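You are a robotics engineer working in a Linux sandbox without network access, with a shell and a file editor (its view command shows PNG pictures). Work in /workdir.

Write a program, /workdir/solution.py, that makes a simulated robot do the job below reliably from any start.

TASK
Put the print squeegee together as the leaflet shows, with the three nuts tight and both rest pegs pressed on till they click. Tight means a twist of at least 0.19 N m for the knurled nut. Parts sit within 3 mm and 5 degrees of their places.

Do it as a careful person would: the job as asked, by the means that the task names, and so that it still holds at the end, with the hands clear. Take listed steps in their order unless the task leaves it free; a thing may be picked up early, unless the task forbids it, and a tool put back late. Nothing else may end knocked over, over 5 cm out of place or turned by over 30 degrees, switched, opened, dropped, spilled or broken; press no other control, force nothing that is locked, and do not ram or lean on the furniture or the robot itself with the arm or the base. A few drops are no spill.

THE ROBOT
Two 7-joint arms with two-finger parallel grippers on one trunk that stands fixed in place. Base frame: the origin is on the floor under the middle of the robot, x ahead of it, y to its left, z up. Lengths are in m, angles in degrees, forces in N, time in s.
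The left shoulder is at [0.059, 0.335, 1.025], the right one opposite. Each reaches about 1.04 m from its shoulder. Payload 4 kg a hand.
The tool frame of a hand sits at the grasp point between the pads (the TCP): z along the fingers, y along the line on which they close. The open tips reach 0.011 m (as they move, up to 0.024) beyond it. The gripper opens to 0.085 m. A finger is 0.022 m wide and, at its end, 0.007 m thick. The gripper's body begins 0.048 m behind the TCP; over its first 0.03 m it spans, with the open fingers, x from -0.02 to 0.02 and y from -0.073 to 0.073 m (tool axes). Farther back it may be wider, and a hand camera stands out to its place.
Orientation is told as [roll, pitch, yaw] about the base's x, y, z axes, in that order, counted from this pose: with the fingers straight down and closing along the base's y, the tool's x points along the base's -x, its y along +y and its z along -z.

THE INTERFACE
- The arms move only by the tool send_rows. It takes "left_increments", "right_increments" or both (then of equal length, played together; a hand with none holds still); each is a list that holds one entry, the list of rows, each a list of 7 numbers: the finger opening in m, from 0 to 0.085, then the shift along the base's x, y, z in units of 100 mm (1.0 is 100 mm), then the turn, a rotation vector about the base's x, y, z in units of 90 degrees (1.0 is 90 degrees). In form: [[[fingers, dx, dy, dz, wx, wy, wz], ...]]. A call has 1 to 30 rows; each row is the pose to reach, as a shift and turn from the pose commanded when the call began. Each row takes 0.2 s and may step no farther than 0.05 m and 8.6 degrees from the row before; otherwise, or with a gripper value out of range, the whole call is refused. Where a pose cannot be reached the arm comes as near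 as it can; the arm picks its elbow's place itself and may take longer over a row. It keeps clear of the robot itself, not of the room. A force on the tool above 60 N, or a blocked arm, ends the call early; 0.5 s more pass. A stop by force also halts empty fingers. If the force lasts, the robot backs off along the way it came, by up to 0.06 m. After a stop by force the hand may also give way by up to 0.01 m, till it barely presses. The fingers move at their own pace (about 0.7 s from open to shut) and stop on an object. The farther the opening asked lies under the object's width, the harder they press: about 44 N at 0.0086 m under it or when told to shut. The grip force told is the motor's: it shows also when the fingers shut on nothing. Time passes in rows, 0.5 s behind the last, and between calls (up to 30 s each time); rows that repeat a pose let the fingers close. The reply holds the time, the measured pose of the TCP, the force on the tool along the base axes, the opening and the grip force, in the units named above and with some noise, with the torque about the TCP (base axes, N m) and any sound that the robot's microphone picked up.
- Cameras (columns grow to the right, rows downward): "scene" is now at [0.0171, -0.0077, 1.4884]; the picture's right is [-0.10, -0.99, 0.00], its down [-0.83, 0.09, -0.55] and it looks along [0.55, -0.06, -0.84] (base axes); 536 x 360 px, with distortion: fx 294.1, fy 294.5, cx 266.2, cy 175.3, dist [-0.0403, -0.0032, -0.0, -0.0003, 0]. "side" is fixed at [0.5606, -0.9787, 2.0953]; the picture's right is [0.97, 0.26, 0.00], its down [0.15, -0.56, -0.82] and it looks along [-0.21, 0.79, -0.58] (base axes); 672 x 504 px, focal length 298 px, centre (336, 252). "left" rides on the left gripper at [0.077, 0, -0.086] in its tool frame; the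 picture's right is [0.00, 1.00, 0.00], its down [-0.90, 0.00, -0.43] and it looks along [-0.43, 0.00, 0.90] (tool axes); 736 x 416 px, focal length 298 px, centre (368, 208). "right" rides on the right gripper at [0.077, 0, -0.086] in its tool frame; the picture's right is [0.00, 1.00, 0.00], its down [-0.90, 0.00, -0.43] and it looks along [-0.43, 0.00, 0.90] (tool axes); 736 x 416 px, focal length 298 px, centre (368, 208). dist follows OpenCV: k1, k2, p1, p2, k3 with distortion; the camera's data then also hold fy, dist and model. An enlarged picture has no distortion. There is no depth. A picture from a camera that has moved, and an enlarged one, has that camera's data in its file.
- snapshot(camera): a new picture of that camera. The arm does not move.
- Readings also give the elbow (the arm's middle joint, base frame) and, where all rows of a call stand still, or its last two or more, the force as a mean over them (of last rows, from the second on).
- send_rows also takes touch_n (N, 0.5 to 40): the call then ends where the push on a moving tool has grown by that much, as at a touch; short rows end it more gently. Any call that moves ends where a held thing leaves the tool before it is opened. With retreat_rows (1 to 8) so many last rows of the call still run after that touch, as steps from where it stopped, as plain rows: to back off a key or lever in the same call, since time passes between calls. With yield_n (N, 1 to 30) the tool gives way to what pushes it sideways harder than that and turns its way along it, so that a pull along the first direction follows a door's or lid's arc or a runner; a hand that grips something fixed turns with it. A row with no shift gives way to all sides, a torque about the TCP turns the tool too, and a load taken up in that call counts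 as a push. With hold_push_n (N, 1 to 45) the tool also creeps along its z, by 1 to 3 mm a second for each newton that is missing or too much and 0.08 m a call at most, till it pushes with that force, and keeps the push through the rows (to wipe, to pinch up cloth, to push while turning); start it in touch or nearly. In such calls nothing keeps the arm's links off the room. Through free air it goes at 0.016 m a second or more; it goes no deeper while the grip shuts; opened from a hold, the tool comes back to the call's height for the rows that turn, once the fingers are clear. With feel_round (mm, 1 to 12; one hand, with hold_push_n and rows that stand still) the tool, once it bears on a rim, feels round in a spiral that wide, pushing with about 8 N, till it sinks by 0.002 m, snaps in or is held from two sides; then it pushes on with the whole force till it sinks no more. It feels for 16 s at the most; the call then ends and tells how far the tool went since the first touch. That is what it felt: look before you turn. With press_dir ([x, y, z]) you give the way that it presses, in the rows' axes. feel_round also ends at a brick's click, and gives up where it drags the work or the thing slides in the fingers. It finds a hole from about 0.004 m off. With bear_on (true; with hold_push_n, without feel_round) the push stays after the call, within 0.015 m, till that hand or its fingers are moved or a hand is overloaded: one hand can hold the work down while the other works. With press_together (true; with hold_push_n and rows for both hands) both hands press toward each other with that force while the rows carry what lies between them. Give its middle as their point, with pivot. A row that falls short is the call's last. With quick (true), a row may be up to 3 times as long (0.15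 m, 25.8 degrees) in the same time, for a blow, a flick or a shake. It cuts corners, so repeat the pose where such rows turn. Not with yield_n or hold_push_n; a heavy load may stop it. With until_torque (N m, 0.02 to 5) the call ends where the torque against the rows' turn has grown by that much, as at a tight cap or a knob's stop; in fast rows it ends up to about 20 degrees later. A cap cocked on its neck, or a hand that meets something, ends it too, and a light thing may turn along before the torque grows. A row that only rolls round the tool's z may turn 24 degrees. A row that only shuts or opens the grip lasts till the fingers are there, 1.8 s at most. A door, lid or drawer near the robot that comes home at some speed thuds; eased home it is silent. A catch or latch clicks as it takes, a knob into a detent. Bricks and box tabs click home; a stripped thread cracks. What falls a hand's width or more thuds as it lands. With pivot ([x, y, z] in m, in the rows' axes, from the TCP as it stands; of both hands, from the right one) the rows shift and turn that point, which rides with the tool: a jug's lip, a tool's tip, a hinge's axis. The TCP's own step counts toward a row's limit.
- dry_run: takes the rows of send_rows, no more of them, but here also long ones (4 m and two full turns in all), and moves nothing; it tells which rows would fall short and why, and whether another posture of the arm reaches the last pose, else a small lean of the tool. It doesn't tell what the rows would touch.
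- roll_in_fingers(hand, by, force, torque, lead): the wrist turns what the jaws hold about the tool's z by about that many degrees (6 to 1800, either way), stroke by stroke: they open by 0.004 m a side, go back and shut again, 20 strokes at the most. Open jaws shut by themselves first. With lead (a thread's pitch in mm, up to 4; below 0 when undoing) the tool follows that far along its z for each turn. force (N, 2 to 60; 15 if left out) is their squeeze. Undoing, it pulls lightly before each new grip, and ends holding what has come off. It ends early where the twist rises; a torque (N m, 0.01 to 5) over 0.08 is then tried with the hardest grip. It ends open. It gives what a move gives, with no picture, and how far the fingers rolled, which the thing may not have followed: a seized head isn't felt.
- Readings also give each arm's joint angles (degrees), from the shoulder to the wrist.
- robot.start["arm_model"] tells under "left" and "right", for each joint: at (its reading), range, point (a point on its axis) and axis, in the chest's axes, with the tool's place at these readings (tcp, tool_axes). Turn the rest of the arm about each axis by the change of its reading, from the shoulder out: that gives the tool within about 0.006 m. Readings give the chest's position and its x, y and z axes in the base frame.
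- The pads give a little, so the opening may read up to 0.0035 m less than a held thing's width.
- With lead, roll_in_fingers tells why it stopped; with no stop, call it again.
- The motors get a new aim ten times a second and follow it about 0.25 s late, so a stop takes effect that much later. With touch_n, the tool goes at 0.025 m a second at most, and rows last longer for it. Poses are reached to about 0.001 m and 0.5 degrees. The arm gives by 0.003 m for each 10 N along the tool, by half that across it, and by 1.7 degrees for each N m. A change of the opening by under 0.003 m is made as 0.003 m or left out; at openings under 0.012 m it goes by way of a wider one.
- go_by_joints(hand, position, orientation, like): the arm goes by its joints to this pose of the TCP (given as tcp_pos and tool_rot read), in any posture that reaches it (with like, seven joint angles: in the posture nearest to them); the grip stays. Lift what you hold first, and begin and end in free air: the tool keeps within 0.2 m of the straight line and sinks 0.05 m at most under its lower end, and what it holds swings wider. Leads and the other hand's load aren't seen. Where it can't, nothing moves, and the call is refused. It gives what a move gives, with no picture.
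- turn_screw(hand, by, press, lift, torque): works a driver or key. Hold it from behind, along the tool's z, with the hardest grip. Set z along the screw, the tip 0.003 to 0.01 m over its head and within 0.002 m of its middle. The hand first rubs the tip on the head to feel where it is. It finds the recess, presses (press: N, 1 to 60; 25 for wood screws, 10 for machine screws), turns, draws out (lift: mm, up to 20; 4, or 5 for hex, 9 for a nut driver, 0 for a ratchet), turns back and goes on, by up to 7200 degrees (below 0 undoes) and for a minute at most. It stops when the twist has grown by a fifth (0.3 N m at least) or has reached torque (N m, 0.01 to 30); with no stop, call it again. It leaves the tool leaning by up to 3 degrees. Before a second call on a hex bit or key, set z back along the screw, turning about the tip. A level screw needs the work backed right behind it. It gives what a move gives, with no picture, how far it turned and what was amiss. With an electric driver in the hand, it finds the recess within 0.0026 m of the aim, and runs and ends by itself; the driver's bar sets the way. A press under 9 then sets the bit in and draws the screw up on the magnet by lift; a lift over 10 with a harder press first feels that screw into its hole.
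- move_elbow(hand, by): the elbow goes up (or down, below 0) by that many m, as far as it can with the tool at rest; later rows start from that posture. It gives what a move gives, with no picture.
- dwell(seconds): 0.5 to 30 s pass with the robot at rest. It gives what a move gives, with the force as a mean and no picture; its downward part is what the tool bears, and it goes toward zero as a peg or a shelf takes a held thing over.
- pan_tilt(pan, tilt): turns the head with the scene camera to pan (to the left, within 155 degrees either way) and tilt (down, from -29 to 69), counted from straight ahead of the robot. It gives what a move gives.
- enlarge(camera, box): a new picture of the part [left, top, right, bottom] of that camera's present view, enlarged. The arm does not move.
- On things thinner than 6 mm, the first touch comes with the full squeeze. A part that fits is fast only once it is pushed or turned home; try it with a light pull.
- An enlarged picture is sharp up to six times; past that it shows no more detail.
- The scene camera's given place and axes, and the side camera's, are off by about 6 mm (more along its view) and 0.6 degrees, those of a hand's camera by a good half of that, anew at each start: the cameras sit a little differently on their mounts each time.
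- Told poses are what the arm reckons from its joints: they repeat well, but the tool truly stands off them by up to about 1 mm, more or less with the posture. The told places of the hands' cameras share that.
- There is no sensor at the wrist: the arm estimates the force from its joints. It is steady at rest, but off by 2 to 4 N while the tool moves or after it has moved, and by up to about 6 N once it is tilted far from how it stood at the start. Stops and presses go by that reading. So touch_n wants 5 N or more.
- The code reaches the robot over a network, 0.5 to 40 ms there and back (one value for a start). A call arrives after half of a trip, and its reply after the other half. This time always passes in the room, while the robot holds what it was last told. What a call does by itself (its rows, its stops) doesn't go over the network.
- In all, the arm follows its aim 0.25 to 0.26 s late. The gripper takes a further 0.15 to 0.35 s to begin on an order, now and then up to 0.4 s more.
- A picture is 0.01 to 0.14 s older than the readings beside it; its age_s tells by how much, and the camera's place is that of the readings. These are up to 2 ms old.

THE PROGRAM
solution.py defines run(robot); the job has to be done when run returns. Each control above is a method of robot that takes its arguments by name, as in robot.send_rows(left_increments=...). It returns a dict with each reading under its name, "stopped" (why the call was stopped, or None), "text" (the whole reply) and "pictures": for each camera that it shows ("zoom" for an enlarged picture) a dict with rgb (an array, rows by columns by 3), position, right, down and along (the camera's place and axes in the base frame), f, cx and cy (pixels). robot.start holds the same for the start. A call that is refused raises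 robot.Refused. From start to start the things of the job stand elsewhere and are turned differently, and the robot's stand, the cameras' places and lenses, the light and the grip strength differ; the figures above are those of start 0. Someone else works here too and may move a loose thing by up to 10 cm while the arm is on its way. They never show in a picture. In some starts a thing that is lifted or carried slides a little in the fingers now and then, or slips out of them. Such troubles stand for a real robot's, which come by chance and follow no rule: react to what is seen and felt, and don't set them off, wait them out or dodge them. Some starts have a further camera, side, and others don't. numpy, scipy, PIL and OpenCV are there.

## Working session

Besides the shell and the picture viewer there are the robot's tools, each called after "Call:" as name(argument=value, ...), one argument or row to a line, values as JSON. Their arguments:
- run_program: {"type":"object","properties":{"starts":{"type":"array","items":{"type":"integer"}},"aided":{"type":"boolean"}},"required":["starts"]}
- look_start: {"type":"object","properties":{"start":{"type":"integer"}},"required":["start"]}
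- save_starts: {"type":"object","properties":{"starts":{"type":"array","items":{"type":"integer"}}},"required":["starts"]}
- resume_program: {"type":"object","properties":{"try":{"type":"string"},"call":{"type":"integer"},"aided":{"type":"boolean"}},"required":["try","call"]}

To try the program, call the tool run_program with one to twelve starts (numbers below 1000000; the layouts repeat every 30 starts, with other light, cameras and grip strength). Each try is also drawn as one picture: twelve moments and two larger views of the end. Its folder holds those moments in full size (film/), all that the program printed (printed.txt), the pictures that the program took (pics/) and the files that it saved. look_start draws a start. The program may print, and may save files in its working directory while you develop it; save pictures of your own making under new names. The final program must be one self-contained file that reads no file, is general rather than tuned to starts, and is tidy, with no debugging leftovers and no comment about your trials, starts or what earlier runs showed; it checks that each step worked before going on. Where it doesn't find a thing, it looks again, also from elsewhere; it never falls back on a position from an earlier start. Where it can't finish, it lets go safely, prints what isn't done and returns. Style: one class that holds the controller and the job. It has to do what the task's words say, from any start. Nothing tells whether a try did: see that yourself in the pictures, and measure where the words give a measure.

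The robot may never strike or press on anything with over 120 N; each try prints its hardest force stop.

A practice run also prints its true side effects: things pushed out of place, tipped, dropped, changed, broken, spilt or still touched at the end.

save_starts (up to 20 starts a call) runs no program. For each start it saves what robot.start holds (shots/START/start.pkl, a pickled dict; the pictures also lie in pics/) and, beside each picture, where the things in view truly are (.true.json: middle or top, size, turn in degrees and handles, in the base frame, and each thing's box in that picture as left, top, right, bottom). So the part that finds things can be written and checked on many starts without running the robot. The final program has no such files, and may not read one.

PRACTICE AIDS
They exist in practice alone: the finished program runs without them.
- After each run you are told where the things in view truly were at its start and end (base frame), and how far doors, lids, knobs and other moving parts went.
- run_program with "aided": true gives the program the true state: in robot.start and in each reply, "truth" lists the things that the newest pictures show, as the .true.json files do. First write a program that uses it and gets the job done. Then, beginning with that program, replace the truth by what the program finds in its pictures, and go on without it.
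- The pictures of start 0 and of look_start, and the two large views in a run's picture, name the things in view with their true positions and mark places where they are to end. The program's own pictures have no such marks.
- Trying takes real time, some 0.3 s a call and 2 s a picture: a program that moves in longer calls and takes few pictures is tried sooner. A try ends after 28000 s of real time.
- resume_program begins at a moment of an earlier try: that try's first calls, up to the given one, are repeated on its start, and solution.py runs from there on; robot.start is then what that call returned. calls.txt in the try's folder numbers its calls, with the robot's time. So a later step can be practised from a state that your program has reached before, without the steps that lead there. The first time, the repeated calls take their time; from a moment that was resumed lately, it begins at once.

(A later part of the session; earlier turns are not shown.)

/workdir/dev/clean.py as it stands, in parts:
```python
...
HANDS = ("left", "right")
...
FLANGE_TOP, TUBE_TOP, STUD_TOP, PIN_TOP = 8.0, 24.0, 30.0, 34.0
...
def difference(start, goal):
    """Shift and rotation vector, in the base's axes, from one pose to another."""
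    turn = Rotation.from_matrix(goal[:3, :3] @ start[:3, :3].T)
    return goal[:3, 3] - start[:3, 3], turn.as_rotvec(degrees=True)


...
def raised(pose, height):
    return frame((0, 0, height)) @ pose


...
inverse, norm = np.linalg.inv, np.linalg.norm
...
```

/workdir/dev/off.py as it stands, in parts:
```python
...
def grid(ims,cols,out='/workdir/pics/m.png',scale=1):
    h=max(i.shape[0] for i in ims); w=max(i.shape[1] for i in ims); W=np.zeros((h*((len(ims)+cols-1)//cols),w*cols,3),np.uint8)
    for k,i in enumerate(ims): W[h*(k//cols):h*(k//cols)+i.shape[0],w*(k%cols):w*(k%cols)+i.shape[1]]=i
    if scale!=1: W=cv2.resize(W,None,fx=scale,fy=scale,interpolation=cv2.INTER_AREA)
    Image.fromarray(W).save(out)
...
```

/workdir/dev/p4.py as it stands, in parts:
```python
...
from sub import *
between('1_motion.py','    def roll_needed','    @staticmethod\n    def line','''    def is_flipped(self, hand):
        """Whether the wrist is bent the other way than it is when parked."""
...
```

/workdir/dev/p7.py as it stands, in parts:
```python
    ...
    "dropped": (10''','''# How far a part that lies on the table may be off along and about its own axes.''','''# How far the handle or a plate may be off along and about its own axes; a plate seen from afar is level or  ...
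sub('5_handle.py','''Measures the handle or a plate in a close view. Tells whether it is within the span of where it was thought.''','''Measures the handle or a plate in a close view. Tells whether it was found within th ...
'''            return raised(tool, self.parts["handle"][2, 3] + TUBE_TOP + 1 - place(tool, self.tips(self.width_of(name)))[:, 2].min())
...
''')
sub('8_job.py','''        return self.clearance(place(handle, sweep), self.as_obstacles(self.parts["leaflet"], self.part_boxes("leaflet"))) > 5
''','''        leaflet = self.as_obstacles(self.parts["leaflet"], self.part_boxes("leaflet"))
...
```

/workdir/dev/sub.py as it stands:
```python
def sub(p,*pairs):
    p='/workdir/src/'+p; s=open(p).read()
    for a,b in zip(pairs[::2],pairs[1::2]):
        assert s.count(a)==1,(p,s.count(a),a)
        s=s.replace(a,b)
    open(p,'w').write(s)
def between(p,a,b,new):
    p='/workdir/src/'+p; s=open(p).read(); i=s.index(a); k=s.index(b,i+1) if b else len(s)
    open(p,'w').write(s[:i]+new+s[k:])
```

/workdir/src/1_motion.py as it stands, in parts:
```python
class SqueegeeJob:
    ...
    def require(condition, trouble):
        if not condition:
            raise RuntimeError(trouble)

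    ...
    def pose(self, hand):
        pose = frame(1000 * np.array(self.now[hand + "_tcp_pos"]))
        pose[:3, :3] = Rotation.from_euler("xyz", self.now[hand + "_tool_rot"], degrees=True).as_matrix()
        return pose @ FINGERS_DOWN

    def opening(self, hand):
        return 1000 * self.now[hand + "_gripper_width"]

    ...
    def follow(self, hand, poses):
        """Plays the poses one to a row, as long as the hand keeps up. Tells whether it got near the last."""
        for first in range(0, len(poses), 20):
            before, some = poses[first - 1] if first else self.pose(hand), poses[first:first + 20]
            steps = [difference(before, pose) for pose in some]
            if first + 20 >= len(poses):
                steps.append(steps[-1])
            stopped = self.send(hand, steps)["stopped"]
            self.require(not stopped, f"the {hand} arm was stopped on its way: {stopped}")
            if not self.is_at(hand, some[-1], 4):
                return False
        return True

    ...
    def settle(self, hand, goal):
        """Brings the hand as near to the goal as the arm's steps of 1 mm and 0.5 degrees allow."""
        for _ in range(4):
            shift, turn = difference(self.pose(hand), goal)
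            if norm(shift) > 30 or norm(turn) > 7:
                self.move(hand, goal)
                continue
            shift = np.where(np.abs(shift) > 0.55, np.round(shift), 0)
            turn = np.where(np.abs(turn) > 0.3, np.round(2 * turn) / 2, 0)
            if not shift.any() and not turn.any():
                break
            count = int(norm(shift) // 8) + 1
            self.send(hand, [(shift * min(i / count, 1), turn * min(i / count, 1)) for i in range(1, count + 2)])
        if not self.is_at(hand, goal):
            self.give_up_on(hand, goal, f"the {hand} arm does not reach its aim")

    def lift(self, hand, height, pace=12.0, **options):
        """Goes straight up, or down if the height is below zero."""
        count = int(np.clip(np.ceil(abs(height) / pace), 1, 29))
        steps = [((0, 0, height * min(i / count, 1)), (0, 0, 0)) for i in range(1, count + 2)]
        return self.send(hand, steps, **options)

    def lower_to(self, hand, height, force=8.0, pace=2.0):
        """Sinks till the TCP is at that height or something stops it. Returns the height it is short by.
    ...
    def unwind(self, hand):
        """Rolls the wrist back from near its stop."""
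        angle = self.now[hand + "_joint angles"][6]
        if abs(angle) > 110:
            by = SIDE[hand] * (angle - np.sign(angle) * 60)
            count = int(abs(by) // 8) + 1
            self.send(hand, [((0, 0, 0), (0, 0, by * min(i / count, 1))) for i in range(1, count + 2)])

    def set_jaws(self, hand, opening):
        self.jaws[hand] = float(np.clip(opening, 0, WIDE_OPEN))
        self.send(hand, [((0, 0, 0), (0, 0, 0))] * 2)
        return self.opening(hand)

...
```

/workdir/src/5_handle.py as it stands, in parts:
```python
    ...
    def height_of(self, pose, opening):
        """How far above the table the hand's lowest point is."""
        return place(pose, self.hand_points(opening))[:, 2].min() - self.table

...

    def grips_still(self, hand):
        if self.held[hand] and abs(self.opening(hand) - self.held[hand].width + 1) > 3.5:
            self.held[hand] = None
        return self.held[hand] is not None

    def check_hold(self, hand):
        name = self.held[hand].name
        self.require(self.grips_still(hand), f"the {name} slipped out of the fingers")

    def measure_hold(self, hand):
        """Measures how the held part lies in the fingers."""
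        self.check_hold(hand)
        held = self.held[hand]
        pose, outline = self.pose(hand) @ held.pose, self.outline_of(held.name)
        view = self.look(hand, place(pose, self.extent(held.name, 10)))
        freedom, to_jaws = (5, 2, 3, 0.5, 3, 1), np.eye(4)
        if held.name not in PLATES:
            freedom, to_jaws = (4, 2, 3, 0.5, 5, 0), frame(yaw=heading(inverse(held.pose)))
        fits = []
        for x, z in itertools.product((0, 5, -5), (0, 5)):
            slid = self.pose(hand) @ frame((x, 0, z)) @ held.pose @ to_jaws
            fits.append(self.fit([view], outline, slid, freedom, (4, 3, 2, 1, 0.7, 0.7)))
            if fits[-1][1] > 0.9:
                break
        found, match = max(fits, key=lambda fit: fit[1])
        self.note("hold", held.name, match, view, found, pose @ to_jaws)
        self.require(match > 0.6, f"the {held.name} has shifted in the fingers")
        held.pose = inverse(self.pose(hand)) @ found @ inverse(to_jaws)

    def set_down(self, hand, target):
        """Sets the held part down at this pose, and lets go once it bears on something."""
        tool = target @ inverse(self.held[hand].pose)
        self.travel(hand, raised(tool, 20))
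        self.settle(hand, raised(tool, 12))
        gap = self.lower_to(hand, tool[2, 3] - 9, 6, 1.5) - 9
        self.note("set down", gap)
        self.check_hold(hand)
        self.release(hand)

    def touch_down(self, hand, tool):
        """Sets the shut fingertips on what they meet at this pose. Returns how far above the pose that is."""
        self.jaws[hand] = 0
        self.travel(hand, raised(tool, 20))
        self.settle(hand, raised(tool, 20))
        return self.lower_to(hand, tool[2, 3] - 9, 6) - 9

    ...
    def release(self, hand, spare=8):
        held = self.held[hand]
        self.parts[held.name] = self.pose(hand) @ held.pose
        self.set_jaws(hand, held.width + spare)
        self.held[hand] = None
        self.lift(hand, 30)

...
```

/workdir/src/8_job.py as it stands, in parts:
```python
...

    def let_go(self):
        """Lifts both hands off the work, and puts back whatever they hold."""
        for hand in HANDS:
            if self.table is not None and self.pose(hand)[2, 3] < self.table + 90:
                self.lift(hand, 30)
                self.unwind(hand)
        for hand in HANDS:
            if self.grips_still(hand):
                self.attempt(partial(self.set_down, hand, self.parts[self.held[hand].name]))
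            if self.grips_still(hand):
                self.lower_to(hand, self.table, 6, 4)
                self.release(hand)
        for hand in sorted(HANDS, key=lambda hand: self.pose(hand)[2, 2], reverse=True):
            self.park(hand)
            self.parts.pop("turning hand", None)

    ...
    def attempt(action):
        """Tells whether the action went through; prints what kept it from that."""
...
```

Call:
run_program(
  starts=[121,124,127,130,133,136,139,142,145,148],
)

```text
start 121: the program ran to its end; ended at 1317 s after 526 calls; force stops 0; side effects: none; picture: runs/060_start121/film.png
truly, at the start (base frame, m): squeegee handle middle [0.605, -0.022, 0.757], turned -56.0 degrees; squeegee rubber middle [0.534, -0.119, 0.756], turned -47.0 degrees; clamp bar middle [0.772, -0.039, 0.755], turned -53.0 degrees; knurled nut middle [0.762, -0.169, 0.747], turned 77.0 degrees; knurled nut middle [0.637, -0.287, 0.747], turned 114.0 degrees; knurled nut middle [0.782, -0.232, 0.747], turned -143.0 degrees; rest peg middle [0.39, 0.047, 0.749], turned 72.0 degrees; rest peg middle [0.461, -0.149, 0.749], turned 168.0 degrees; leaflet middle [0.8, 0.16, 0.873], turned -48.0 degrees; batten rest middle [0.534, -0.119, 0.746], turned -47.0 degrees; batten rest middle [0.772, -0.039, 0.746], turned -53.0 degrees; motor plug middle [0.725, -0.388, 0.746], turned 45.0 degrees; motor plug middle [0.768, -0.344, 0.746], turned 45.0 degrees
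truly, at the end (base frame, m): squeegee handle middle [0.606, -0.021, 0.757], turned -56.0 degrees; squeegee rubber middle [0.579, -0.038, 0.752], turned -56.0 degrees; clamp bar middle [0.589, -0.033, 0.76], turned -57.0 degrees; knurled nut middle [0.589, -0.033, 0.771], turned 80.0 degrees; knurled nut middle [0.539, 0.042, 0.771], turned 114.0 degrees; knurled nut middle [0.638, -0.108, 0.771], turned -180.0 degrees; rest peg middle [0.595, 0.026, 0.776], turned 90.0 degrees; rest peg middle [0.645, -0.049, 0.776], turned 16.0 degrees; wired breadboard middle [0.746, 0.654, 0.91], turned -33.0 degrees; motor plug middle [0.725, -0.388, 0.746], turned 45.0 degrees; wire reel middle [0.693, 0.792, 0.914], turned -45.0 degrees; motor plug middle [0.772, -0.391, 0.746], turned 45.0 degrees; motor plug middle [0.768, -0.344, 0.746], turned 45.0 degrees
The squeegee is put together.

start 124: the program ran to its end; ended at 1546 s after 602 calls; force stops 2, the hardest at 65 N; side effects: none; picture: runs/060_start124/film.png
truly, at the start (base frame, m): squeegee handle middle [0.667, 0.006, 0.757], turned 134.0 degrees; squeegee rubber middle [0.613, -0.069, 0.756], turned -40.0 degrees; clamp bar middle [0.77, 0.093, 0.755], turned -48.0 degrees; knurled nut middle [0.617, -0.186, 0.747], turned -50.0 degrees; knurled nut middle [0.758, -0.17, 0.747], turned 14.0 degrees; knurled nut middle [0.505, -0.063, 0.747], turned 12.0 degrees; rest peg middle [0.557, 0.23, 0.749], turned -173.0 degrees; rest peg middle [0.722, 0.05, 0.749], turned -156.0 degrees; batten rest middle [0.613, -0.069, 0.746], turned -40.0 degrees; batten rest middle [0.77, 0.093, 0.746], turned -48.0 degrees; leaflet middle [0.906, 0.171, 0.873], turned -45.0 degrees; motor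 plug middle [0.795, -0.317, 0.746], turned 45.0 degrees
truly, at the end (base frame, m): squeegee handle middle [0.579, 0.082, 0.757], turned 131.0 degrees; squeegee rubber middle [0.603, 0.104, 0.752], turned 131.0 degrees; clamp bar middle [0.596, 0.096, 0.76], turned -49.0 degrees; knurled nut middle [0.595, 0.096, 0.771], turned -83.0 degrees; knurled nut middle [0.535, 0.163, 0.771], turned 0.0 degrees; knurled nut middle [0.654, 0.028, 0.771], turned -5.0 degrees; rest peg middle [0.537, 0.105, 0.776], turned 65.0 degrees; rest peg middle [0.596, 0.037, 0.776], turned 84.0 degrees
Setback: the left arm does not reach its aim
Setback: the left arm does not reach its aim
The squeegee is put together.

start 127: the program ran to its end; ended at 1377 s after 560 calls; force stops 0; side effects: none; picture: runs/060_start127/film.png
truly, at the start (base frame, m): squeegee handle middle [0.577, -0.082, 0.757], turned -56.0 degrees; squeegee rubber middle [0.507, -0.161, 0.756], turned -45.0 degrees; clamp bar middle [0.676, 0.019, 0.755], turned -54.0 degrees; knurled nut middle [0.734, -0.162, 0.747], turned 36.0 degrees; knurled nut middle [0.792, -0.155, 0.747], turned -38.0 degrees; knurled nut middle [0.688, -0.275, 0.747], turned 121.0 degrees; rest peg middle [0.421, 0.075, 0.749], turned -162.0 degrees; rest peg middle [0.484, 0.118, 0.749], turned -16.0 degrees; batten rest middle [0.507, -0.161, 0.746], turned -45.0 degrees; batten rest middle [0.676, 0.019, 0.746], turned -54.0 degrees; leaflet middle [0.863, 0.094, 0.873], turned -40.0 degrees; motor plug middle [0.689, -0.423, 0.746], turned 45.0 degrees; motor plug middle [0.733, -0.379, 0.746], turned 45.0 degrees; motor plug middle [0.737, -0.426, 0.746], turned 45.0 degrees; motor plug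 middle [0.777, -0.335, 0.746], turned 45.0 degrees; motor plug middle [0.78, -0.383, 0.746], turned 45.0 degrees
truly, at the end (base frame, m): squeegee handle middle [0.579, -0.081, 0.757], turned -56.0 degrees; squeegee rubber middle [0.552, -0.098, 0.752], turned -56.0 degrees; clamp bar middle [0.562, -0.093, 0.76], turned -56.0 degrees; knurled nut middle [0.511, -0.017, 0.771], turned 63.0 degrees; knurled nut middle [0.611, -0.167, 0.771], turned -113.0 degrees; knurled nut middle [0.561, -0.092, 0.771], turned 70.0 degrees; rest peg middle [0.568, -0.034, 0.776], turned -85.0 degrees; rest peg middle [0.618, -0.109, 0.776], turned 53.0 degrees; wired breadboard middle [0.71, 0.619, 0.91], turned -33.0 degrees; wire reel middle [0.657, 0.757, 0.914], turned -45.0 degrees; motor plug middle [0.689, -0.423, 0.746], turned 45.0 degrees; motor plug middle [0.737, -0.426, 0.746], turned 45.0 degrees; motor plug middle [0.733, -0.379, 0.746], turned 45.0 degrees; batten rest middle [0.507, -0.16, 0.746], turned -44.0 degrees; wire reel middle [0.838, 0.536, 0.914], turned -45.0 degrees; motor plug middle [0.78, -0.383, 0.746], turned 45.0 degrees
Setback: the right arm was stopped on its way: stopped in row 7 (right hand): the held thing left the tool; the commanded pose is now the measured one
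Setback: the fingers had no room round the rubber
The squeegee is put together.

start 130: the program ran to its end; ended at 1505 s after 611 calls; force stops 0; side effects: none; picture: runs/060_start130/film.png
truly, at the start (base frame, m): squeegee handle middle [0.604, -0.09, 0.757], turned -33.0 degrees; squeegee rubber middle [0.453, -0.124, 0.756], turned -44.0 degrees; clamp bar middle [0.69, -0.014, 0.755], turned -34.0 degrees; knurled nut middle [0.828, -0.13, 0.747], turned 24.0 degrees; knurled nut middle [0.667, -0.329, 0.747], turned -67.0 degrees; knurled nut middle [0.585, -0.229, 0.747], turned -68.0 degrees; rest peg middle [0.561, 0.092, 0.749], turned 1.0 degrees; rest peg middle [0.504, 0.118, 0.749], turned 162.0 degrees; leaflet middle [0.757, 0.158, 0.873], turned -49.0 degrees; batten rest middle [0.453, -0.124, 0.746], turned -44.0 degrees; batten rest middle [0.69, -0.014, 0.746], turned -34.0 degrees; motor plug middle [0.689, -0.423, 0.746], turned 45.0 degrees; motor plug middle [0.733, -0.379, 0.746], turned 45.0 degrees; motor plug middle [0.737, -0.426, 0.746], turned 45.0 degrees; motor plug middle [0.777, -0.335, 0.746], turned 45.0 degrees
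truly, at the end (base frame, m): squeegee handle middle [0.604, -0.093, 0.757], turned -31.0 degrees; squeegee rubber middle [0.587, -0.12, 0.752], turned -31.0 degrees; clamp bar middle [0.593, -0.111, 0.76], turned -31.0 degrees; knurled nut middle [0.67, -0.157, 0.771], turned -98.0 degrees; knurled nut middle [0.593, -0.111, 0.771], turned -169.0 degrees; knurled nut middle [0.516, -0.064, 0.771], turned -87.0 degrees; rest peg middle [0.651, -0.101, 0.776], turned 162.0 degrees; rest peg middle [0.574, -0.055, 0.776], turned -55.0 degrees; wired breadboard middle [0.71, 0.619, 0.91], turned -33.0 degrees; wire reel middle [0.657, 0.757, 0.914], turned -45.0 degrees; motor plug middle [0.689, -0.423, 0.746], turned 45.0 degrees; motor plug middle [0.737, -0.426, 0.746], turned 45.0 degrees; motor plug middle [0.733, -0.379, 0.746], turned 45.0 degrees; wire reel middle [0.838, 0.536, 0.914], turned -45.0 degrees; batten rest middle [0.453, -0.124, 0.746], turned -44.0 degrees; motor plug middle [0.78, -0.383, 0.746], turned 45.0 degrees
Setback: the right arm was stopped on its way: stopped in row 9 (right hand): the held thing left the tool; the commanded pose is now the measured one
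Setback: the nut 1 is hard to make out
Setback: the nut 1 is hard to make out
Setback: the peg 2 is not where it was seen
The squeegee is put together.

start 133: the program ran to its end; ended at 1345 s after 539 calls; force stops 0; side effects: none; picture: runs/060_start133/film.png
truly, at the start (base frame, m): squeegee handle middle [0.614, -0.082, 0.757], turned -47.0 degrees; squeegee rubber middle [0.462, -0.135, 0.756], turned -45.0 degrees; clamp bar middle [0.648, 0.019, 0.755], turned -45.0 degrees; knurled nut middle [0.607, -0.24, 0.747], turned -127.0 degrees; knurled nut middle [0.696, -0.318, 0.747], turned -86.0 degrees; knurled nut middle [0.737, -0.194, 0.747], turned 26.0 degrees; rest peg middle [0.461, -0.039, 0.749], turned 70.0 degrees; rest peg middle [0.491, 0.104, 0.749], turned -86.0 degrees; batten rest middle [0.462, -0.135, 0.746], turned -45.0 degrees; motor plug middle [0.689, -0.423, 0.746], turned 45.0 degrees; leaflet middle [0.786, 0.119, 0.873], turned -52.0 degrees; batten rest middle [0.648, 0.019, 0.746], turned -45.0 degrees; motor plug middle [0.733, -0.379, 0.746], turned 45.0 degrees; motor plug middle [0.737, -0.426, 0.746], turned 45.0 degrees; motor plug middle [0.777, -0.335, 0.746], turned 45.0 degrees; motor plug middle [0.78, -0.383, 0.746], turned 45.0 degrees
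truly, at the end (base frame, m): squeegee handle middle [0.611, -0.086, 0.757], turned -48.0 degrees; squeegee rubber middle [0.588, -0.107, 0.752], turned -48.0 degrees; clamp bar middle [0.595, -0.1, 0.76], turned -48.0 degrees; knurled nut middle [0.536, -0.033, 0.771], turned -107.0 degrees; knurled nut middle [0.596, -0.1, 0.771], turned -128.0 degrees; knurled nut middle [0.656, -0.167, 0.771], turned -86.0 degrees; rest peg middle [0.594, -0.041, 0.776], turned 19.0 degrees; rest peg middle [0.654, -0.108, 0.776], turned -171.0 degrees; wired breadboard middle [0.71, 0.619, 0.91], turned -33.0 degrees; wire reel middle [0.657, 0.757, 0.914], turned -45.0 degrees; motor plug middle [0.689, -0.423, 0.746], turned 45.0 degrees; motor plug middle [0.737, -0.426, 0.746], turned 45.0 degrees; motor plug middle [0.733, -0.379, 0.746], turned 45.0 degrees; batten rest middle [0.462, -0.135, 0.746], turned -45.0 degrees; wire reel middle [0.838, 0.536, 0.914], turned -45.0 degrees; motor plug middle [0.78, -0.383, 0.746], turned 45.0 degrees
Setback: the nut 1 is not where it was seen
The squeegee is put together.

start 136: the program ran to its end; ended at 526 s after 323 calls; force stops 0; side effects: sq rubber on the floor; picture: runs/060_start136/film.png
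truly, at the start (base frame, m): squeegee handle middle [0.663, -0.056, 0.757], turned -41.0 degrees; squeegee rubber middle [0.474, -0.118, 0.756], turned -44.0 degrees; clamp bar middle [0.681, 0.056, 0.755], turned -38.0 degrees; knurled nut middle [0.681, -0.306, 0.747], turned 94.0 degrees; knurled nut middle [0.64, -0.222, 0.747], turned -38.0 degrees; knurled nut middle [0.557, -0.101, 0.747], turned -138.0 degrees; rest peg middle [0.451, 0.113, 0.749], turned -73.0 degrees; rest peg middle [0.463, 0.003, 0.749], turned -79.0 degrees; batten rest middle [0.474, -0.118, 0.746], turned -44.0 degrees; batten rest middle [0.681, 0.056, 0.746], turned -38.0 degrees; leaflet middle [0.855, 0.148, 0.873], turned -33.0 degrees
truly, at the end (base frame, m): squeegee handle middle [0.616, -0.125, 0.757], turned -20.0 degrees; squeegee rubber middle [0.361, -0.597, 0.004], turned -66.0 degrees; clamp bar middle [0.681, 0.056, 0.755], turned -38.0 degrees; knurled nut middle [0.681, -0.306, 0.747], turned 94.0 degrees; knurled nut middle [0.64, -0.222, 0.747], turned -38.0 degrees; knurled nut middle [0.537, -0.148, 0.747], turned -144.0 degrees; rest peg middle [0.451, 0.113, 0.749], turned -73.0 degrees; rest peg middle [0.463, 0.003, 0.749], turned -79.0 degrees; wired breadboard middle [0.746, 0.654, 0.91], turned -33.0 degrees; motor plug middle [0.724, -0.388, 0.746], turned 45.0 degrees; wire reel middle [0.693, 0.792, 0.914], turned -45.0 degrees; motor plug middle [0.772, -0.391, 0.746], turned 45.0 degrees; batten rest middle [0.467, -0.126, 0.746], turned -53.0 degrees; motor plug middle [0.768, -0.344, 0.746], turned 45.0 degrees
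Setback: the right arm does not reach its aim
Setback: the rubber is nowhere to be seen
Setback: the rubber is nowhere to be seen
Setback: the rubber is nowhere to be seen
Setback: the rubber is nowhere to be seen
Setback: the rubber is nowhere to be seen
Setback: the rubber is nowhere to be seen
Setback: the rubber is nowhere to be seen
Setback: the rubber is nowhere to be seen
Setback: the rubber is nowhere to be seen
Setback: the rubber is nowhere to be seen
Setback: the rubber is nowhere to be seen
Not done: rubber, bar, nut at -90 mm, nut at +0 mm, nut at +90 mm, peg at -45 mm, peg at +45 mm

start 139: the program ran to its end; ended at 1294 s after 497 calls; force stops 0; side effects: none; picture: runs/060_start139/film.png
truly, at the start (base frame, m): squeegee handle middle [0.615, -0.095, 0.757], turned -51.0 degrees; squeegee rubber middle [0.453, -0.095, 0.756], turned -38.0 degrees; clamp bar middle [0.665, 0.014, 0.755], turned -60.0 degrees; knurled nut middle [0.779, -0.116, 0.747], turned 2.0 degrees; knurled nut middle [0.698, -0.311, 0.747], turned -152.0 degrees; knurled nut middle [0.607, -0.258, 0.747], turned -148.0 degrees; rest peg middle [0.525, 0.138, 0.749], turned -140.0 degrees; rest peg middle [0.457, 0.037, 0.749], turned -173.0 degrees; batten rest middle [0.665, 0.014, 0.746], turned -60.0 degrees; motor plug middle [0.689, -0.423, 0.746], turned 45.0 degrees; motor plug middle [0.733, -0.379, 0.746], turned 45.0 degrees; leaflet middle [0.817, 0.119, 0.873], turned -39.0 degrees; batten rest middle [0.453, -0.095, 0.746], turned -38.0 degrees; motor plug middle [0.737, -0.426, 0.746], turned 45.0 degrees; motor plug middle [0.777, -0.335, 0.746], turned 45.0 degrees; motor plug middle [0.78, -0.383, 0.746], turned 45.0 degrees
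truly, at the end (base frame, m): squeegee handle middle [0.613, -0.098, 0.757], turned -51.0 degrees; squeegee rubber middle [0.589, -0.118, 0.752], turned -51.0 degrees; clamp bar middle [0.597, -0.111, 0.76], turned -51.0 degrees; knurled nut middle [0.653, -0.181, 0.771], turned -37.0 degrees; knurled nut middle [0.597, -0.111, 0.771], turned 59.0 degrees; knurled nut middle [0.54, -0.041, 0.771], turned 169.0 degrees; rest peg middle [0.654, -0.122, 0.776], turned -95.0 degrees; rest peg middle [0.598, -0.052, 0.776], turned 25.0 degrees; wired breadboard middle [0.71, 0.619, 0.91], turned -33.0 degrees; wire reel middle [0.657, 0.757, 0.914], turned -45.0 degrees; motor plug middle [0.689, -0.423, 0.746], turned 45.0 degrees; motor plug middle [0.737, -0.426, 0.746], turned 45.0 degrees; motor plug middle [0.733, -0.379, 0.746], turned 45.0 degrees; wire reel middle [0.838, 0.536, 0.914], turned -45.0 degrees; motor plug middle [0.78, -0.383, 0.746], turned 45.0 degrees
The squeegee is put together.

start 142: the program ran to its end; ended at 1319 s after 503 calls; force stops 0; side effects: none; picture: runs/060_start142/film.png
truly, at the start (base frame, m): squeegee handle middle [0.597, 0.029, 0.757], turned 136.0 degrees; squeegee rubber middle [0.553, -0.075, 0.756], turned -48.0 degrees; clamp bar middle [0.679, 0.095, 0.755], turned -44.0 degrees; knurled nut middle [0.398, -0.008, 0.747], turned 47.0 degrees; knurled nut middle [0.784, -0.04, 0.747], turned 112.0 degrees; knurled nut middle [0.685, -0.171, 0.747], turned -160.0 degrees; rest peg middle [0.384, 0.041, 0.749], turned -43.0 degrees; rest peg middle [0.44, 0.093, 0.749], turned 167.0 degrees; leaflet middle [0.809, 0.238, 0.873], turned -45.0 degrees; batten rest middle [0.553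, -0.075, 0.746], turned -48.0 degrees; batten rest middle [0.679, 0.095, 0.746], turned -44.0 degrees
truly, at the end (base frame, m): squeegee handle middle [0.595, 0.027, 0.757], turned 135.0 degrees; squeegee rubber middle [0.618, 0.05, 0.752], turned 135.0 degrees; clamp bar middle [0.609, 0.042, 0.76], turned -45.0 degrees; knurled nut middle [0.673, -0.022, 0.771], turned -50.0 degrees; knurled nut middle [0.546, 0.106, 0.771], turned 122.0 degrees; knurled nut middle [0.61, 0.042, 0.771], turned 145.0 degrees; rest peg middle [0.614, -0.017, 0.776], turned -127.0 degrees; rest peg middle [0.551, 0.047, 0.776], turned -27.0 degrees; wired breadboard middle [0.746, 0.725, 0.91], turned -33.0 degrees; motor plug middle [0.725, -0.317, 0.746], turned 45.0 degrees
Setback: the nut 2 is not where it was seen
The squeegee is put together.

start 145: the program ran to its end; ended at 1307 s after 528 calls; force stops 0; side effects: none; picture: runs/060_start145/film.png
truly, at the start (base frame, m): squeegee handle middle [0.645, -0.149, 0.757], turned -35.0 degrees; squeegee rubber middle [0.541, -0.2, 0.756], turned -45.0 degrees; clamp bar middle [0.653, 0.042, 0.755], turned -42.0 degrees; knurled nut middle [0.781, -0.329, 0.747], turned -51.0 degrees; knurled nut middle [0.66, -0.316, 0.747], turned 0.0 degrees; knurled nut middle [0.887, -0.161, 0.747], turned 19.0 degrees; rest peg middle [0.515, -0.053, 0.749], turned -9.0 degrees; rest peg middle [0.436, -0.186, 0.749], turned 1.0 degrees; batten rest middle [0.541, -0.2, 0.746], turned -45.0 degrees; batten rest middle [0.653, 0.042, 0.746], turned -42.0 degrees; motor plug middle [0.725, -0.458, 0.746], turned 45.0 degrees; motor plug middle [0.768, -0.414, 0.746], turned 45.0 degrees
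truly, at the end (base frame, m): squeegee handle middle [0.644, -0.152, 0.757], turned -34.0 degrees; squeegee rubber middle [0.626, -0.178, 0.752], turned -34.0 degrees; clamp bar middle [0.632, -0.169, 0.76], turned -34.0 degrees; knurled nut middle [0.632, -0.169, 0.771], turned -79.0 degrees; knurled nut middle [0.558, -0.118, 0.771], turned -2.0 degrees; knurled nut middle [0.706, -0.22, 0.771], turned -52.0 degrees; rest peg middle [0.691, -0.163, 0.776], turned -70.0 degrees; rest peg middle [0.616, -0.112, 0.776], turned -133.0 degrees; wired breadboard middle [0.746, 0.584, 0.91], turned -33.0 degrees; wire reel middle [0.693, 0.722, 0.914], turned -45.0 degrees; motor plug middle [0.725, -0.458, 0.746], turned 45.0 degrees; batten rest middle [0.541, -0.201, 0.746], turned -45.0 degrees; motor plug middle [0.772, -0.462, 0.746], turned 45.0 degrees; motor plug middle [0.768, -0.414, 0.746], turned 45.0 degrees
The squeegee is put together.

start 148: the program ran to its end; ended at 1385 s after 567 calls; force stops 0; side effects: none; picture: runs/060_start148/film.png
truly, at the start (base frame, m): squeegee handle middle [0.58, -0.081, 0.757], turned -45.0 degrees; squeegee rubber middle [0.468, -0.1, 0.756], turned -45.0 degrees; clamp bar middle [0.687, -0.04, 0.755], turned -47.0 degrees; knurled nut middle [0.601, -0.265, 0.747], turned -171.0 degrees; knurled nut middle [0.655, -0.291, 0.747], turned 84.0 degrees; knurled nut middle [0.516, -0.253, 0.747], turned 90.0 degrees; rest peg middle [0.546, 0.101, 0.749], turned 21.0 degrees; rest peg middle [0.386, -0.137, 0.749], turned -11.0 degrees; leaflet middle [0.775, 0.163, 0.873], turned -38.0 degrees; batten rest middle [0.687, -0.04, 0.746], turned -47.0 degrees; batten rest middle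 [0.468, -0.1, 0.746], turned -45.0 degrees
truly, at the end (base frame, m): squeegee handle middle [0.581, -0.083, 0.757], turned -45.0 degrees; squeegee rubber middle [0.558, -0.106, 0.752], turned -45.0 degrees; clamp bar middle [0.565, -0.098, 0.76], turned -45.0 degrees; knurled nut middle [0.566, -0.098, 0.771], turned 136.0 degrees; knurled nut middle [0.629, -0.162, 0.771], turned 43.0 degrees; knurled nut middle [0.503, -0.034, 0.771], turned 86.0 degrees; rest peg middle [0.624, -0.103, 0.776], turned 76.0 degrees; rest peg middle [0.561, -0.039, 0.776], turned -149.0 degrees; wired breadboard middle [0.711, 0.619, 0.91], turned -33.0 degrees; wire reel middle [0.658, 0.757, 0.914], turned -45.0 degrees; motor plug middle [0.689, -0.423, 0.746], turned 45.0 degrees; motor plug middle [0.736, -0.427, 0.746], turned 45.0 degrees; motor plug middle [0.733, -0.379, 0.746], turned 45.0 degrees; wire reel middle [0.838, 0.535, 0.914], turned -45.0 degrees; motor plug middle [0.78, -0.383, 0.746], turned 45.0 degrees
Setback: the right arm was stopped on its way: stopped in row 8 (right hand): the held thing left the tool; the commanded pose is now the measured one
Setback: the right arm was stopped on its way: stopped in row 5 (right hand): the held thing left the tool; the commanded pose is now the measured one
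The squeegee is put together.
```

```bash
cd /workdir && sed -n 75,135p runs/060_start136/calls.txt | awk '{printf "%s:%s:%s ", $1, $2, substr($4,1,4)}'; ls runs/060_start136/film; python3 - <<'EOF'
exec(open('/workdir/dev/off.py').read())
fs=sorted(glob.glob('runs/060_start136/pics/*_zoom.png'))
print([ (k,f[-12:-9]) for k,f in enumerate(fs)][22:44])
ims=[np.array(Image.open(fs[k]).convert('RGB')) for k in range(26,38)]
ims=[cv2.resize(i,(375,220)) for i in ims]
grid(ims,4)
EOF
```

```text
75:141.7:dwel 76:141.7:enla 77:144.4:dwel 78:144.4:enla 79:150.6:send 80:151.5:send 81:152.5:dwel 82:152.6:enla 83:154.1:send 84:156.2:send 85:158.2:send 86:159.6:send 87:160.6:dwel 88:160.6:enla 89:162.7:send 90:163.7:dwel 91:163.7:enla 92:165.8:send 93:166.8:dwel 94:166.9:enla 95:167.8:send 96:168.8:send 97:170.2:send 98:171.3:send 99:172.7:send 100:177.3:send 101:178.2:send 102:179.2:dwel 103:179.3:enla 104:186.7:dwel 105:186.8:enla 106:189.3:dwel 107:189.3:enla 108:191.1:dwel 109:191.1:enla 110:194.7:send 111:195.7:dwel 112:195.7:enla 113:197.8:send 114:198.8:dwel 115:198.9:enla 116:201.8:send 117:204.5:send 118:205.6:dwel 119:205.6:enla 120:207.7:send 121:208.7:dwel 122:208.7:enla 123:211.7:send 124:212.7:dwel 125:212.7:enla 126:220.0:dwel 127:220.0:enla 128:222.5:dwel 129:222.5:enla 130:226.0:send 131:227.1:dwel 132:227.1:enla 133:229.2:send 134:230.2:dwel 135:230.2:enla 00_0s.png
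01_27s.png
02_50s.png
03_73s.png
04_97s.png
05_128s.png
06_169s.png
07_213s.png
08_267s.png
09_336s.png
10_420s.png
11_526s.png
[(22, '091'), (23, '094'), (24, '096'), (25, '098'), (26, '103'), (27, '110'), (28, '113'), (29, '116'), (30, '127'), (31, '129'), (32, '132'), (33, '134'), (34, '137'), (35, '140'), (36, '145'), (37, '148'), (38, '152'), (39, '154'), (40, '156'), (41, '160'), (42, '163'), (43, '167')]
```

View /workdir/pics/m.png

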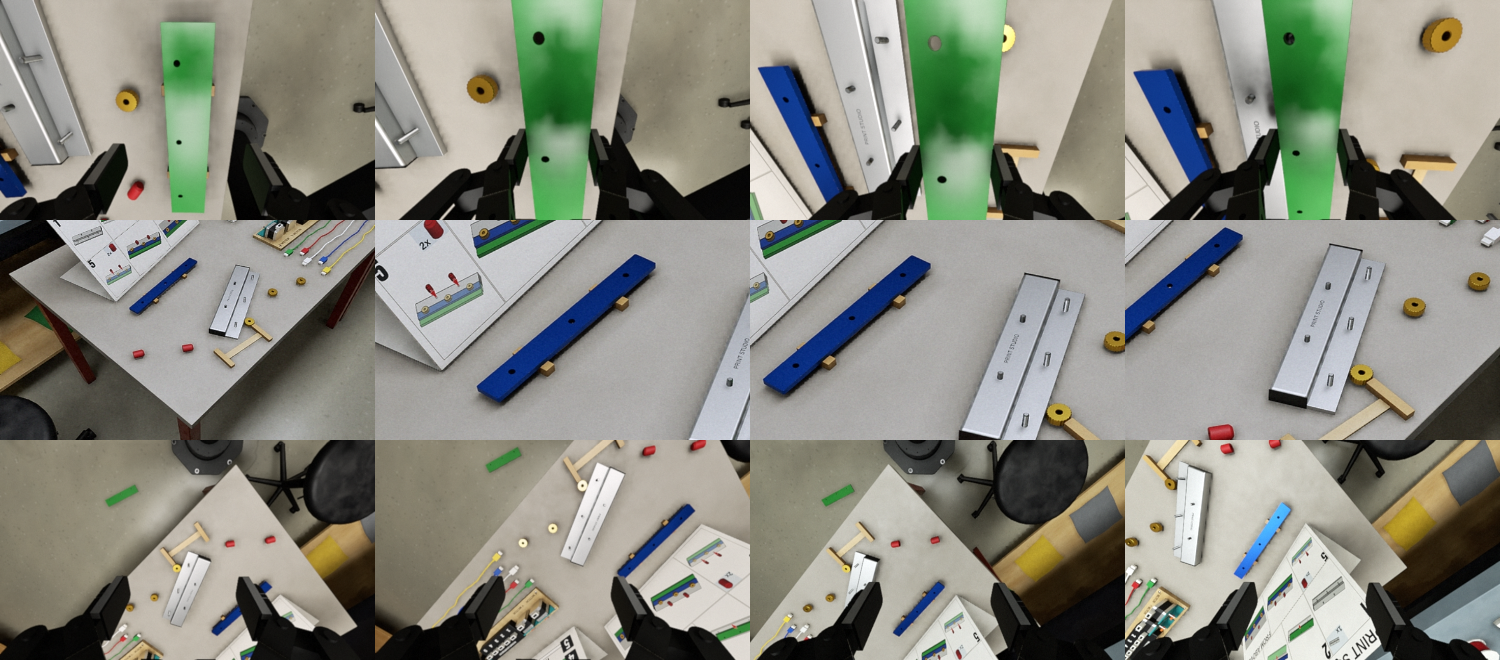

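```bash
cd /workdir && cat > solution.py <<'EOF'
def run(robot):
    s=robot.start
    print({k:s[k] for k in s if k.startswith('right') or k in('t','stopped','heard')})
    print(s['text'][:400])
    for c in ('right','scene'):
        r=robot.snapshot(camera=c)
    robot.enlarge(camera='scene',box=[190,110,370,230])
EOF
```

```text
(no output)
```

Call:
resume_program(
  try="060_start136",
  call=96,
)

```text
start 136: the program ran to its end; ended at 169 s after 3 calls; force stops 0; side effects: sq rubber is still touched; picture: runs/061_start136/film.png
truly, at the start (base frame, m): squeegee handle middle [0.663, -0.056, 0.757], turned -41.0 degrees; squeegee rubber middle [0.474, -0.118, 0.756], turned -44.0 degrees; clamp bar middle [0.681, 0.056, 0.755], turned -38.0 degrees; knurled nut middle [0.681, -0.306, 0.747], turned 94.0 degrees; knurled nut middle [0.64, -0.222, 0.747], turned -38.0 degrees; knurled nut middle [0.557, -0.101, 0.747], turned -138.0 degrees; rest peg middle [0.451, 0.113, 0.749], turned -73.0 degrees; rest peg middle [0.463, 0.003, 0.749], turned -79.0 degrees; batten rest middle [0.474, -0.118, 0.746], turned -44.0 degrees; batten rest middle [0.681, 0.056, 0.746], turned -38.0 degrees; leaflet middle [0.855, 0.148, 0.873], turned -33.0 degrees
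truly, at the end (base frame, m): squeegee handle middle [0.663, -0.056, 0.757], turned -41.0 degrees; squeegee rubber middle [0.641, -0.079, 0.776], turned -41.0 degrees; clamp bar middle [0.681, 0.056, 0.755], turned -38.0 degrees; knurled nut middle [0.681, -0.306, 0.747], turned 94.0 degrees; knurled nut middle [0.64, -0.222, 0.747], turned -38.0 degrees; knurled nut middle [0.557, -0.101, 0.747], turned -138.0 degrees; rest peg middle [0.451, 0.113, 0.749], turned -73.0 degrees; rest peg middle [0.463, 0.003, 0.749], turned -79.0 degrees; batten rest middle [0.681, 0.056, 0.746], turned -38.0 degrees; batten rest middle [0.474, -0.118, 0.746], turned -44.0 degrees; motor plug middle [0.812, -0.3, 0.746], turned 45.0 degrees; motor plug middle [0.768, -0.344, 0.746], turned 45.0 degrees; leaflet middle [0.855, 0.148, 0.873], turned -33.0 degrees; motor plug middle [0.816, -0.348, 0.746], turned 45.0 degrees; motor plug middle [0.724, -0.388, 0.746], turned 45.0 degrees; motor plug middle [0.772, -0.391, 0.746], turned 45.0 degrees
{'stopped': None, 't': 168.8, 'right_tcp_pos': [0.6545, -0.0903, 0.7992], 'right_tool_rot': [-0.1, -3.6, 138.9], 'right_ft_force': [0.8, 0.1, -3.6], 'right_torque': [-0.09, 0.08, 0.08], 'right_gripper_width': 0.0502, 'right_finger_force': 34.3, 'right_joint angles': [21.4, 59.6, 2.8, 54.7, -6.1, 67.5, -58.6], 'right_elbow': [0.4001, -0.203, 1.238], "right joints allow a turn about the tool's z of": [130.0, -260.0]}
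t: 168.8
left_tcp_pos: [0.4099, 0.4998, 0.9701]
left_tool_rot: [-0.3, -0.1, 70.0]
left_ft_force: [-0.2, 1.2, 0.4]
left_torque: [-0.11, 0.12, -0.08]
left_gripper_width: 0.0851
left_finger_force: 0.1
left_joint angles: [-35.4, 16.0, -11.6, 103.0, 3.4, 61.1, 132.6]
left_elbow: [0.1502, 0.401, 1.43]
right_tcp_pos: [0.6545, -0.0903, 0.7992]
right_tool_rot: [-0.1, -3.6, 138.9]
right_ft_force: [0.8, 0.1,
```

Call:
resume_program(
  try="060_start136",
  call=99,
)

```text
start 136: the program ran to its end; ended at 173 s after 3 calls; force stops 0; side effects: sq rubber is still touched; picture: runs/062_start136/film.png
truly, at the start (base frame, m): squeegee handle middle [0.663, -0.056, 0.757], turned -41.0 degrees; squeegee rubber middle [0.474, -0.118, 0.756], turned -44.0 degrees; clamp bar middle [0.681, 0.056, 0.755], turned -38.0 degrees; knurled nut middle [0.681, -0.306, 0.747], turned 94.0 degrees; knurled nut middle [0.64, -0.222, 0.747], turned -38.0 degrees; knurled nut middle [0.557, -0.101, 0.747], turned -138.0 degrees; rest peg middle [0.451, 0.113, 0.749], turned -73.0 degrees; rest peg middle [0.463, 0.003, 0.749], turned -79.0 degrees; batten rest middle [0.474, -0.118, 0.746], turned -44.0 degrees; batten rest middle [0.681, 0.056, 0.746], turned -38.0 degrees; leaflet middle [0.855, 0.148, 0.873], turned -33.0 degrees
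truly, at the end (base frame, m): squeegee handle middle [0.663, -0.058, 0.757], turned -42.0 degrees; squeegee rubber middle [0.649, -0.073, 0.784], turned -42.0 degrees; clamp bar middle [0.681, 0.056, 0.755], turned -38.0 degrees; knurled nut middle [0.681, -0.306, 0.747], turned 94.0 degrees; knurled nut middle [0.64, -0.222, 0.747], turned -38.0 degrees; knurled nut middle [0.557, -0.101, 0.747], turned -138.0 degrees; rest peg middle [0.451, 0.113, 0.749], turned -73.0 degrees; rest peg middle [0.463, 0.003, 0.749], turned -79.0 degrees; batten rest middle [0.681, 0.056, 0.746], turned -38.0 degrees; batten rest middle [0.474, -0.118, 0.746], turned -44.0 degrees; motor plug middle [0.812, -0.3, 0.746], turned 45.0 degrees; motor plug middle [0.768, -0.344, 0.746], turned 45.0 degrees; leaflet middle [0.855, 0.148, 0.873], turned -33.0 degrees; motor plug middle [0.816, -0.348, 0.746], turned 45.0 degrees; motor plug middle [0.724, -0.388, 0.746], turned 45.0 degrees; motor plug middle [0.772, -0.391, 0.746], turned 45.0 degrees
{'stopped': None, 't': 172.7, 'right_tcp_pos': [0.6551, -0.0911, 0.8224], 'right_tool_rot': [0.3, -3.4, 138.7], 'right_ft_force': [0.8, 2.3, 0.6], 'right_torque': [0.05, -0.14, 0.09], 'right_gripper_width': 0.0125, 'right_finger_force': 35.1, 'right_joint angles': [21.6, 58.3, 3.2, 53.0, -5.9, 70.7, -59.1], 'right_elbow': [0.3951, -0.203, 1.246], "right joints allow a turn about the tool's z of": [130.0, -260.0]}
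t: 172.7
left_tcp_pos: [0.4098, 0.4998, 0.9702]
left_tool_rot: [-0.4, -0.1, 70.0]
left_ft_force: [0.3, 1.8, 0.5]
left_torque: [-0.19, 0.19, -0.08]
left_gripper_width: 0.0851
left_finger_force: 0.1
left_joint angles: [-35.4, 16.0, -11.6, 103.0, 3.4, 61.1, 132.6]
left_elbow: [0.1502, 0.401, 1.43]
right_tcp_pos: [0.6551, -0.0911, 0.8224]
right_tool_rot: [0.3, -3.4, 138.7]
right_ft_force: [0.8, 2.3, 0
```

```bash
cd /workdir && cp dev/clean.py solution.py; python3 - <<'EOF'
exec(open('/workdir/dev/off.py').read())
ims=[]
for r in ('061','062'):
    fs=sorted(glob.glob(f'runs/{r}_start136/pics/*.png')); print([f.split('/')[-1] for f in fs][-5:])
    ims+=[cv2.resize(np.array(Image.open(f).convert('RGB')),(552,330)) for f in (fs[-3],fs[-1])]
grid(ims,2)
EOF
```

```text
['121_right.png', '122_scene.png', '123_zoom.png']
['124_right.png', '125_scene.png', '126_zoom.png']
```

View /workdir/pics/m.png

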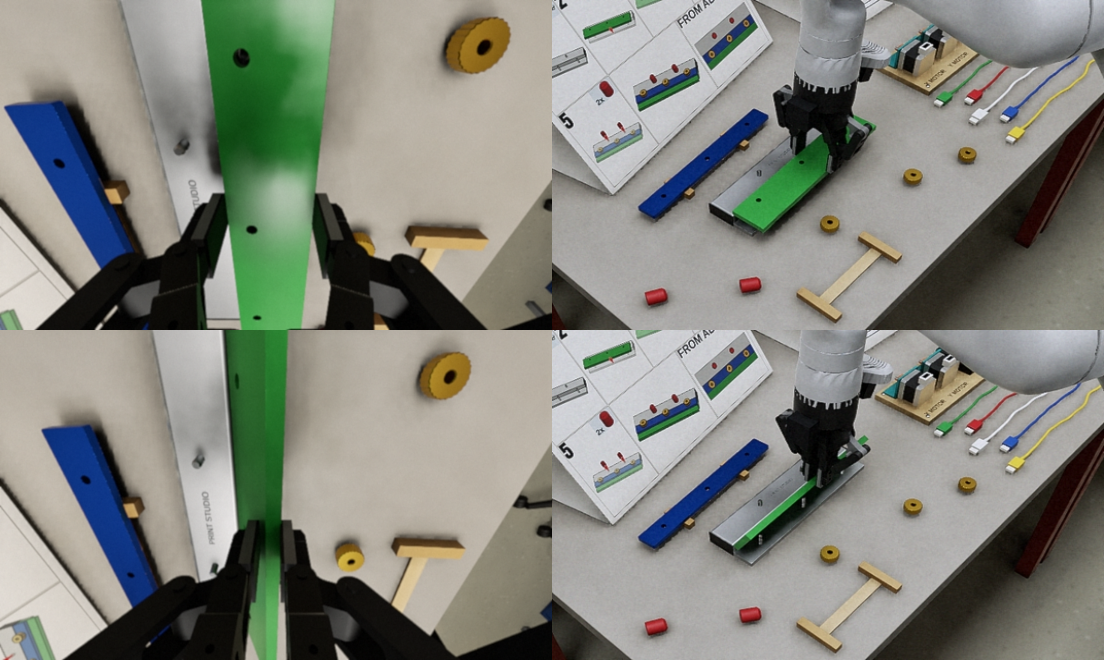

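```bash
cd /workdir && python3 - <<'EOF'
import sys; sys.path.insert(0,'dev')
from sub import *
between('5_handle.py','    def grips_still(self, hand):','    def measure_hold(','''    def grips_still(self, hand):
        """Whether the hand has a part in it, be it one that has turned in the fingers."""
        if self.held[hand] and self.set_jaws(hand, 0) < 3:
            self.held[hand] = None
        return self.held[hand] is not None

    def holds_true(self, hand):
        return abs(self.opening(hand) - self.held[hand].width + 1) <= 3.5

    def check_hold(self, hand):
        if self.held[hand]:
            self.require(self.holds_true(hand), f"the {self.held[hand].name} has slipped in the fingers")

''')
sub('5_handle.py','''    def set_down(self, hand, target):
        """Sets the held part down at this pose, and lets go once it bears on something."""''','''    def set_down(self, hand, target, beyond=9):
        """Sets the held part down at this pose or up to that far below it, and lets go once it bears on something."""''',
'''        gap = self.lower_to(hand, tool[2, 3] - 9, 6, 1.5) - 9
''','''        gap = self.lower_to(hand, tool[2, 3] - beyond, 6, 1.5) - beyond
''','''    def touch_down(self, hand, tool):''','''    def put_back(self, hand):
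        """Sets the held part down where it came from; if it has turned in the fingers, it may hang far below them."""
        held, sag = self.held[hand], 0
        if not self.holds_true(hand):
            sag, held.width = held.width, self.opening(hand) + 1
            held.pose = inverse(self.pose(hand)) @ raised(self.pose(hand), -sag) @ held.pose
            self.lift(hand, sag)
        self.set_down(hand, self.parts[held.name], 9 + sag)

    def touch_down(self, hand, tool):''')
sub('1_motion.py','''        for first in range(0, len(poses), 20):
''','''        for first in range(0, len(poses), 20):
            self.check_hold(hand)
''','''        for _ in range(4):
            shift, turn = difference(self.pose(hand), goal)
''','''        for _ in range(4):
            self.check_hold(hand)
            shift, turn = difference(self.pose(hand), goal)
''')
between('8_job.py','    def let_go(self):','        for hand in sorted(HANDS, key','''    def come_off(self, hand):
        """Lifts a hand that is down at the work, but first opens it if it has shut on a stud or the like."""
        height = self.height_of(self.pose(hand), self.opening(hand))
        if self.jaws[hand] == 0 and self.set_jaws(hand, 0) > 3:
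            if not self.held[hand] or (height < PIN_TOP and self.opening(hand) < 7.5):
                self.held[hand] = None
                self.set_jaws(hand, self.opening(hand) + 8)
        if height < 75:
            self.lift(hand, 30)
            self.unwind(hand)

    def let_go(self):
        """Lifts both hands off the work, and puts back whatever they hold."""
        for hand in HANDS if self.table is not None else ():
            self.come_off(hand)
        for hand in HANDS:
            for _ in range(2):
                if self.grips_still(hand):
                    self.attempt(partial(self.put_back, hand))
            if self.grips_still(hand):
                self.lower_to(hand, self.table, 6, 4)
                self.release(hand)
''')
EOF
grep -n "check_hold\|grips_still" src/*.py | cut -c1-110; cat dev/strip.py | head -30; grep -n "" runs/060_start124/calls.txt | awk '{t=$2; if (NR>1 && t-p>7.5 && $4!="roll_in_fingers" && $4!="dwell") printf "%s(%s,%.1f) ", $1,$4,t-p; p=t}' | cut -c1-600; ls runs/060_start124/film
```

```text
src/1_motion.py:112:            self.check_hold(hand)
src/1_motion.py:139:            self.check_hold(hand)
src/5_handle.py:94:        self.check_hold(hand)
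src/5_handle.py:96:    def grips_still(self, hand):
src/5_handle.py:105:    def check_hold(self, hand):
src/5_handle.py:111:        self.check_hold(hand)
src/5_handle.py:136:        self.check_hold(hand)
src/5_handle.py:319:            self.check_hold(hand)
src/7_fit.py:138:            self.check_hold(hand)
src/7_fit.py:184:            self.check_hold(hand)
src/8_job.py:79:                if self.grips_still(hand):
src/8_job.py:81:            if self.grips_still(hand):
import re, glob, ast, sys
s=''.join(open(f).read() for f in sorted(glob.glob('/workdir/src/[0-9]*.py')))
s=''.join(l for l in s.splitlines(True) if not re.match(r'\s*(if stopped: )?(self\.note|NOTE)\(',l))
for a,b in [('        gap = self.lower_to(hand, tool[2, 3] - 9, 6, 1.5) - 9\n','        self.lower_to(hand, tool[2, 3] - 9, 6, 1.5)\n'),
            ('            reply = self.send(hand, [((0, 0, 0), (0, 0, 0))] * 8','            self.send(hand, [((0, 0, 0), (0, 0, 0))] * 8'),
            ('                reply = self.lift(hand, -gap - 6','                self.lift(hand, -gap - 6')]:
    if a in s: s=s.replace(a,b)
s=s.rstrip()+'\n'
open('/workdir/dev/clean.py','w').write(s)
t=ast.parse(s)
for f in ast.walk(t):
    if isinstance(f,ast.FunctionDef):
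        st={n.id for n in ast.walk(f) if isinstance(n,ast.Name) and isinstance(n.ctx,ast.Store)}|{a.arg for a in f.args.args}
        ld={n.id for n in ast.walk(f) if isinstance(n,ast.Name) and isinstance(n.ctx,ast.Load)}
        if st-ld-{'_'}: print('unused in',f.name,st-ld-{'_'})
        if len(re.findall(r'\b'+f.name+r'\b',s))<2 and f.name!='__init__': print('unused def',f.name)
for n in t.body:
    if isinstance(n,ast.Assign):
        for x in ast.walk(n.targets[0]):
            if isinstance(x,ast.Name) and len(re.findall(r'\b'+x.id+r'\b',s))<2: print('unused const',x.id)
for i,l in enumerate(s.splitlines(),1):
    if len(l)>120: print('long',i,len(l),l.strip()[:70])
print(len(s.splitlines()),'lines', 'note' in s, 'p6' in s)
235:235(go_by_joints,15.6) 348:348(send_rows,8.5) 
00_0s.png
01_39s.png
02_74s.png
03_122s.png
04_179s.png
05_258s.png
06_366s.png
07_638s.png
08_906s.png
09_1154s.png
10_1356s.png
11_1546s.png
```

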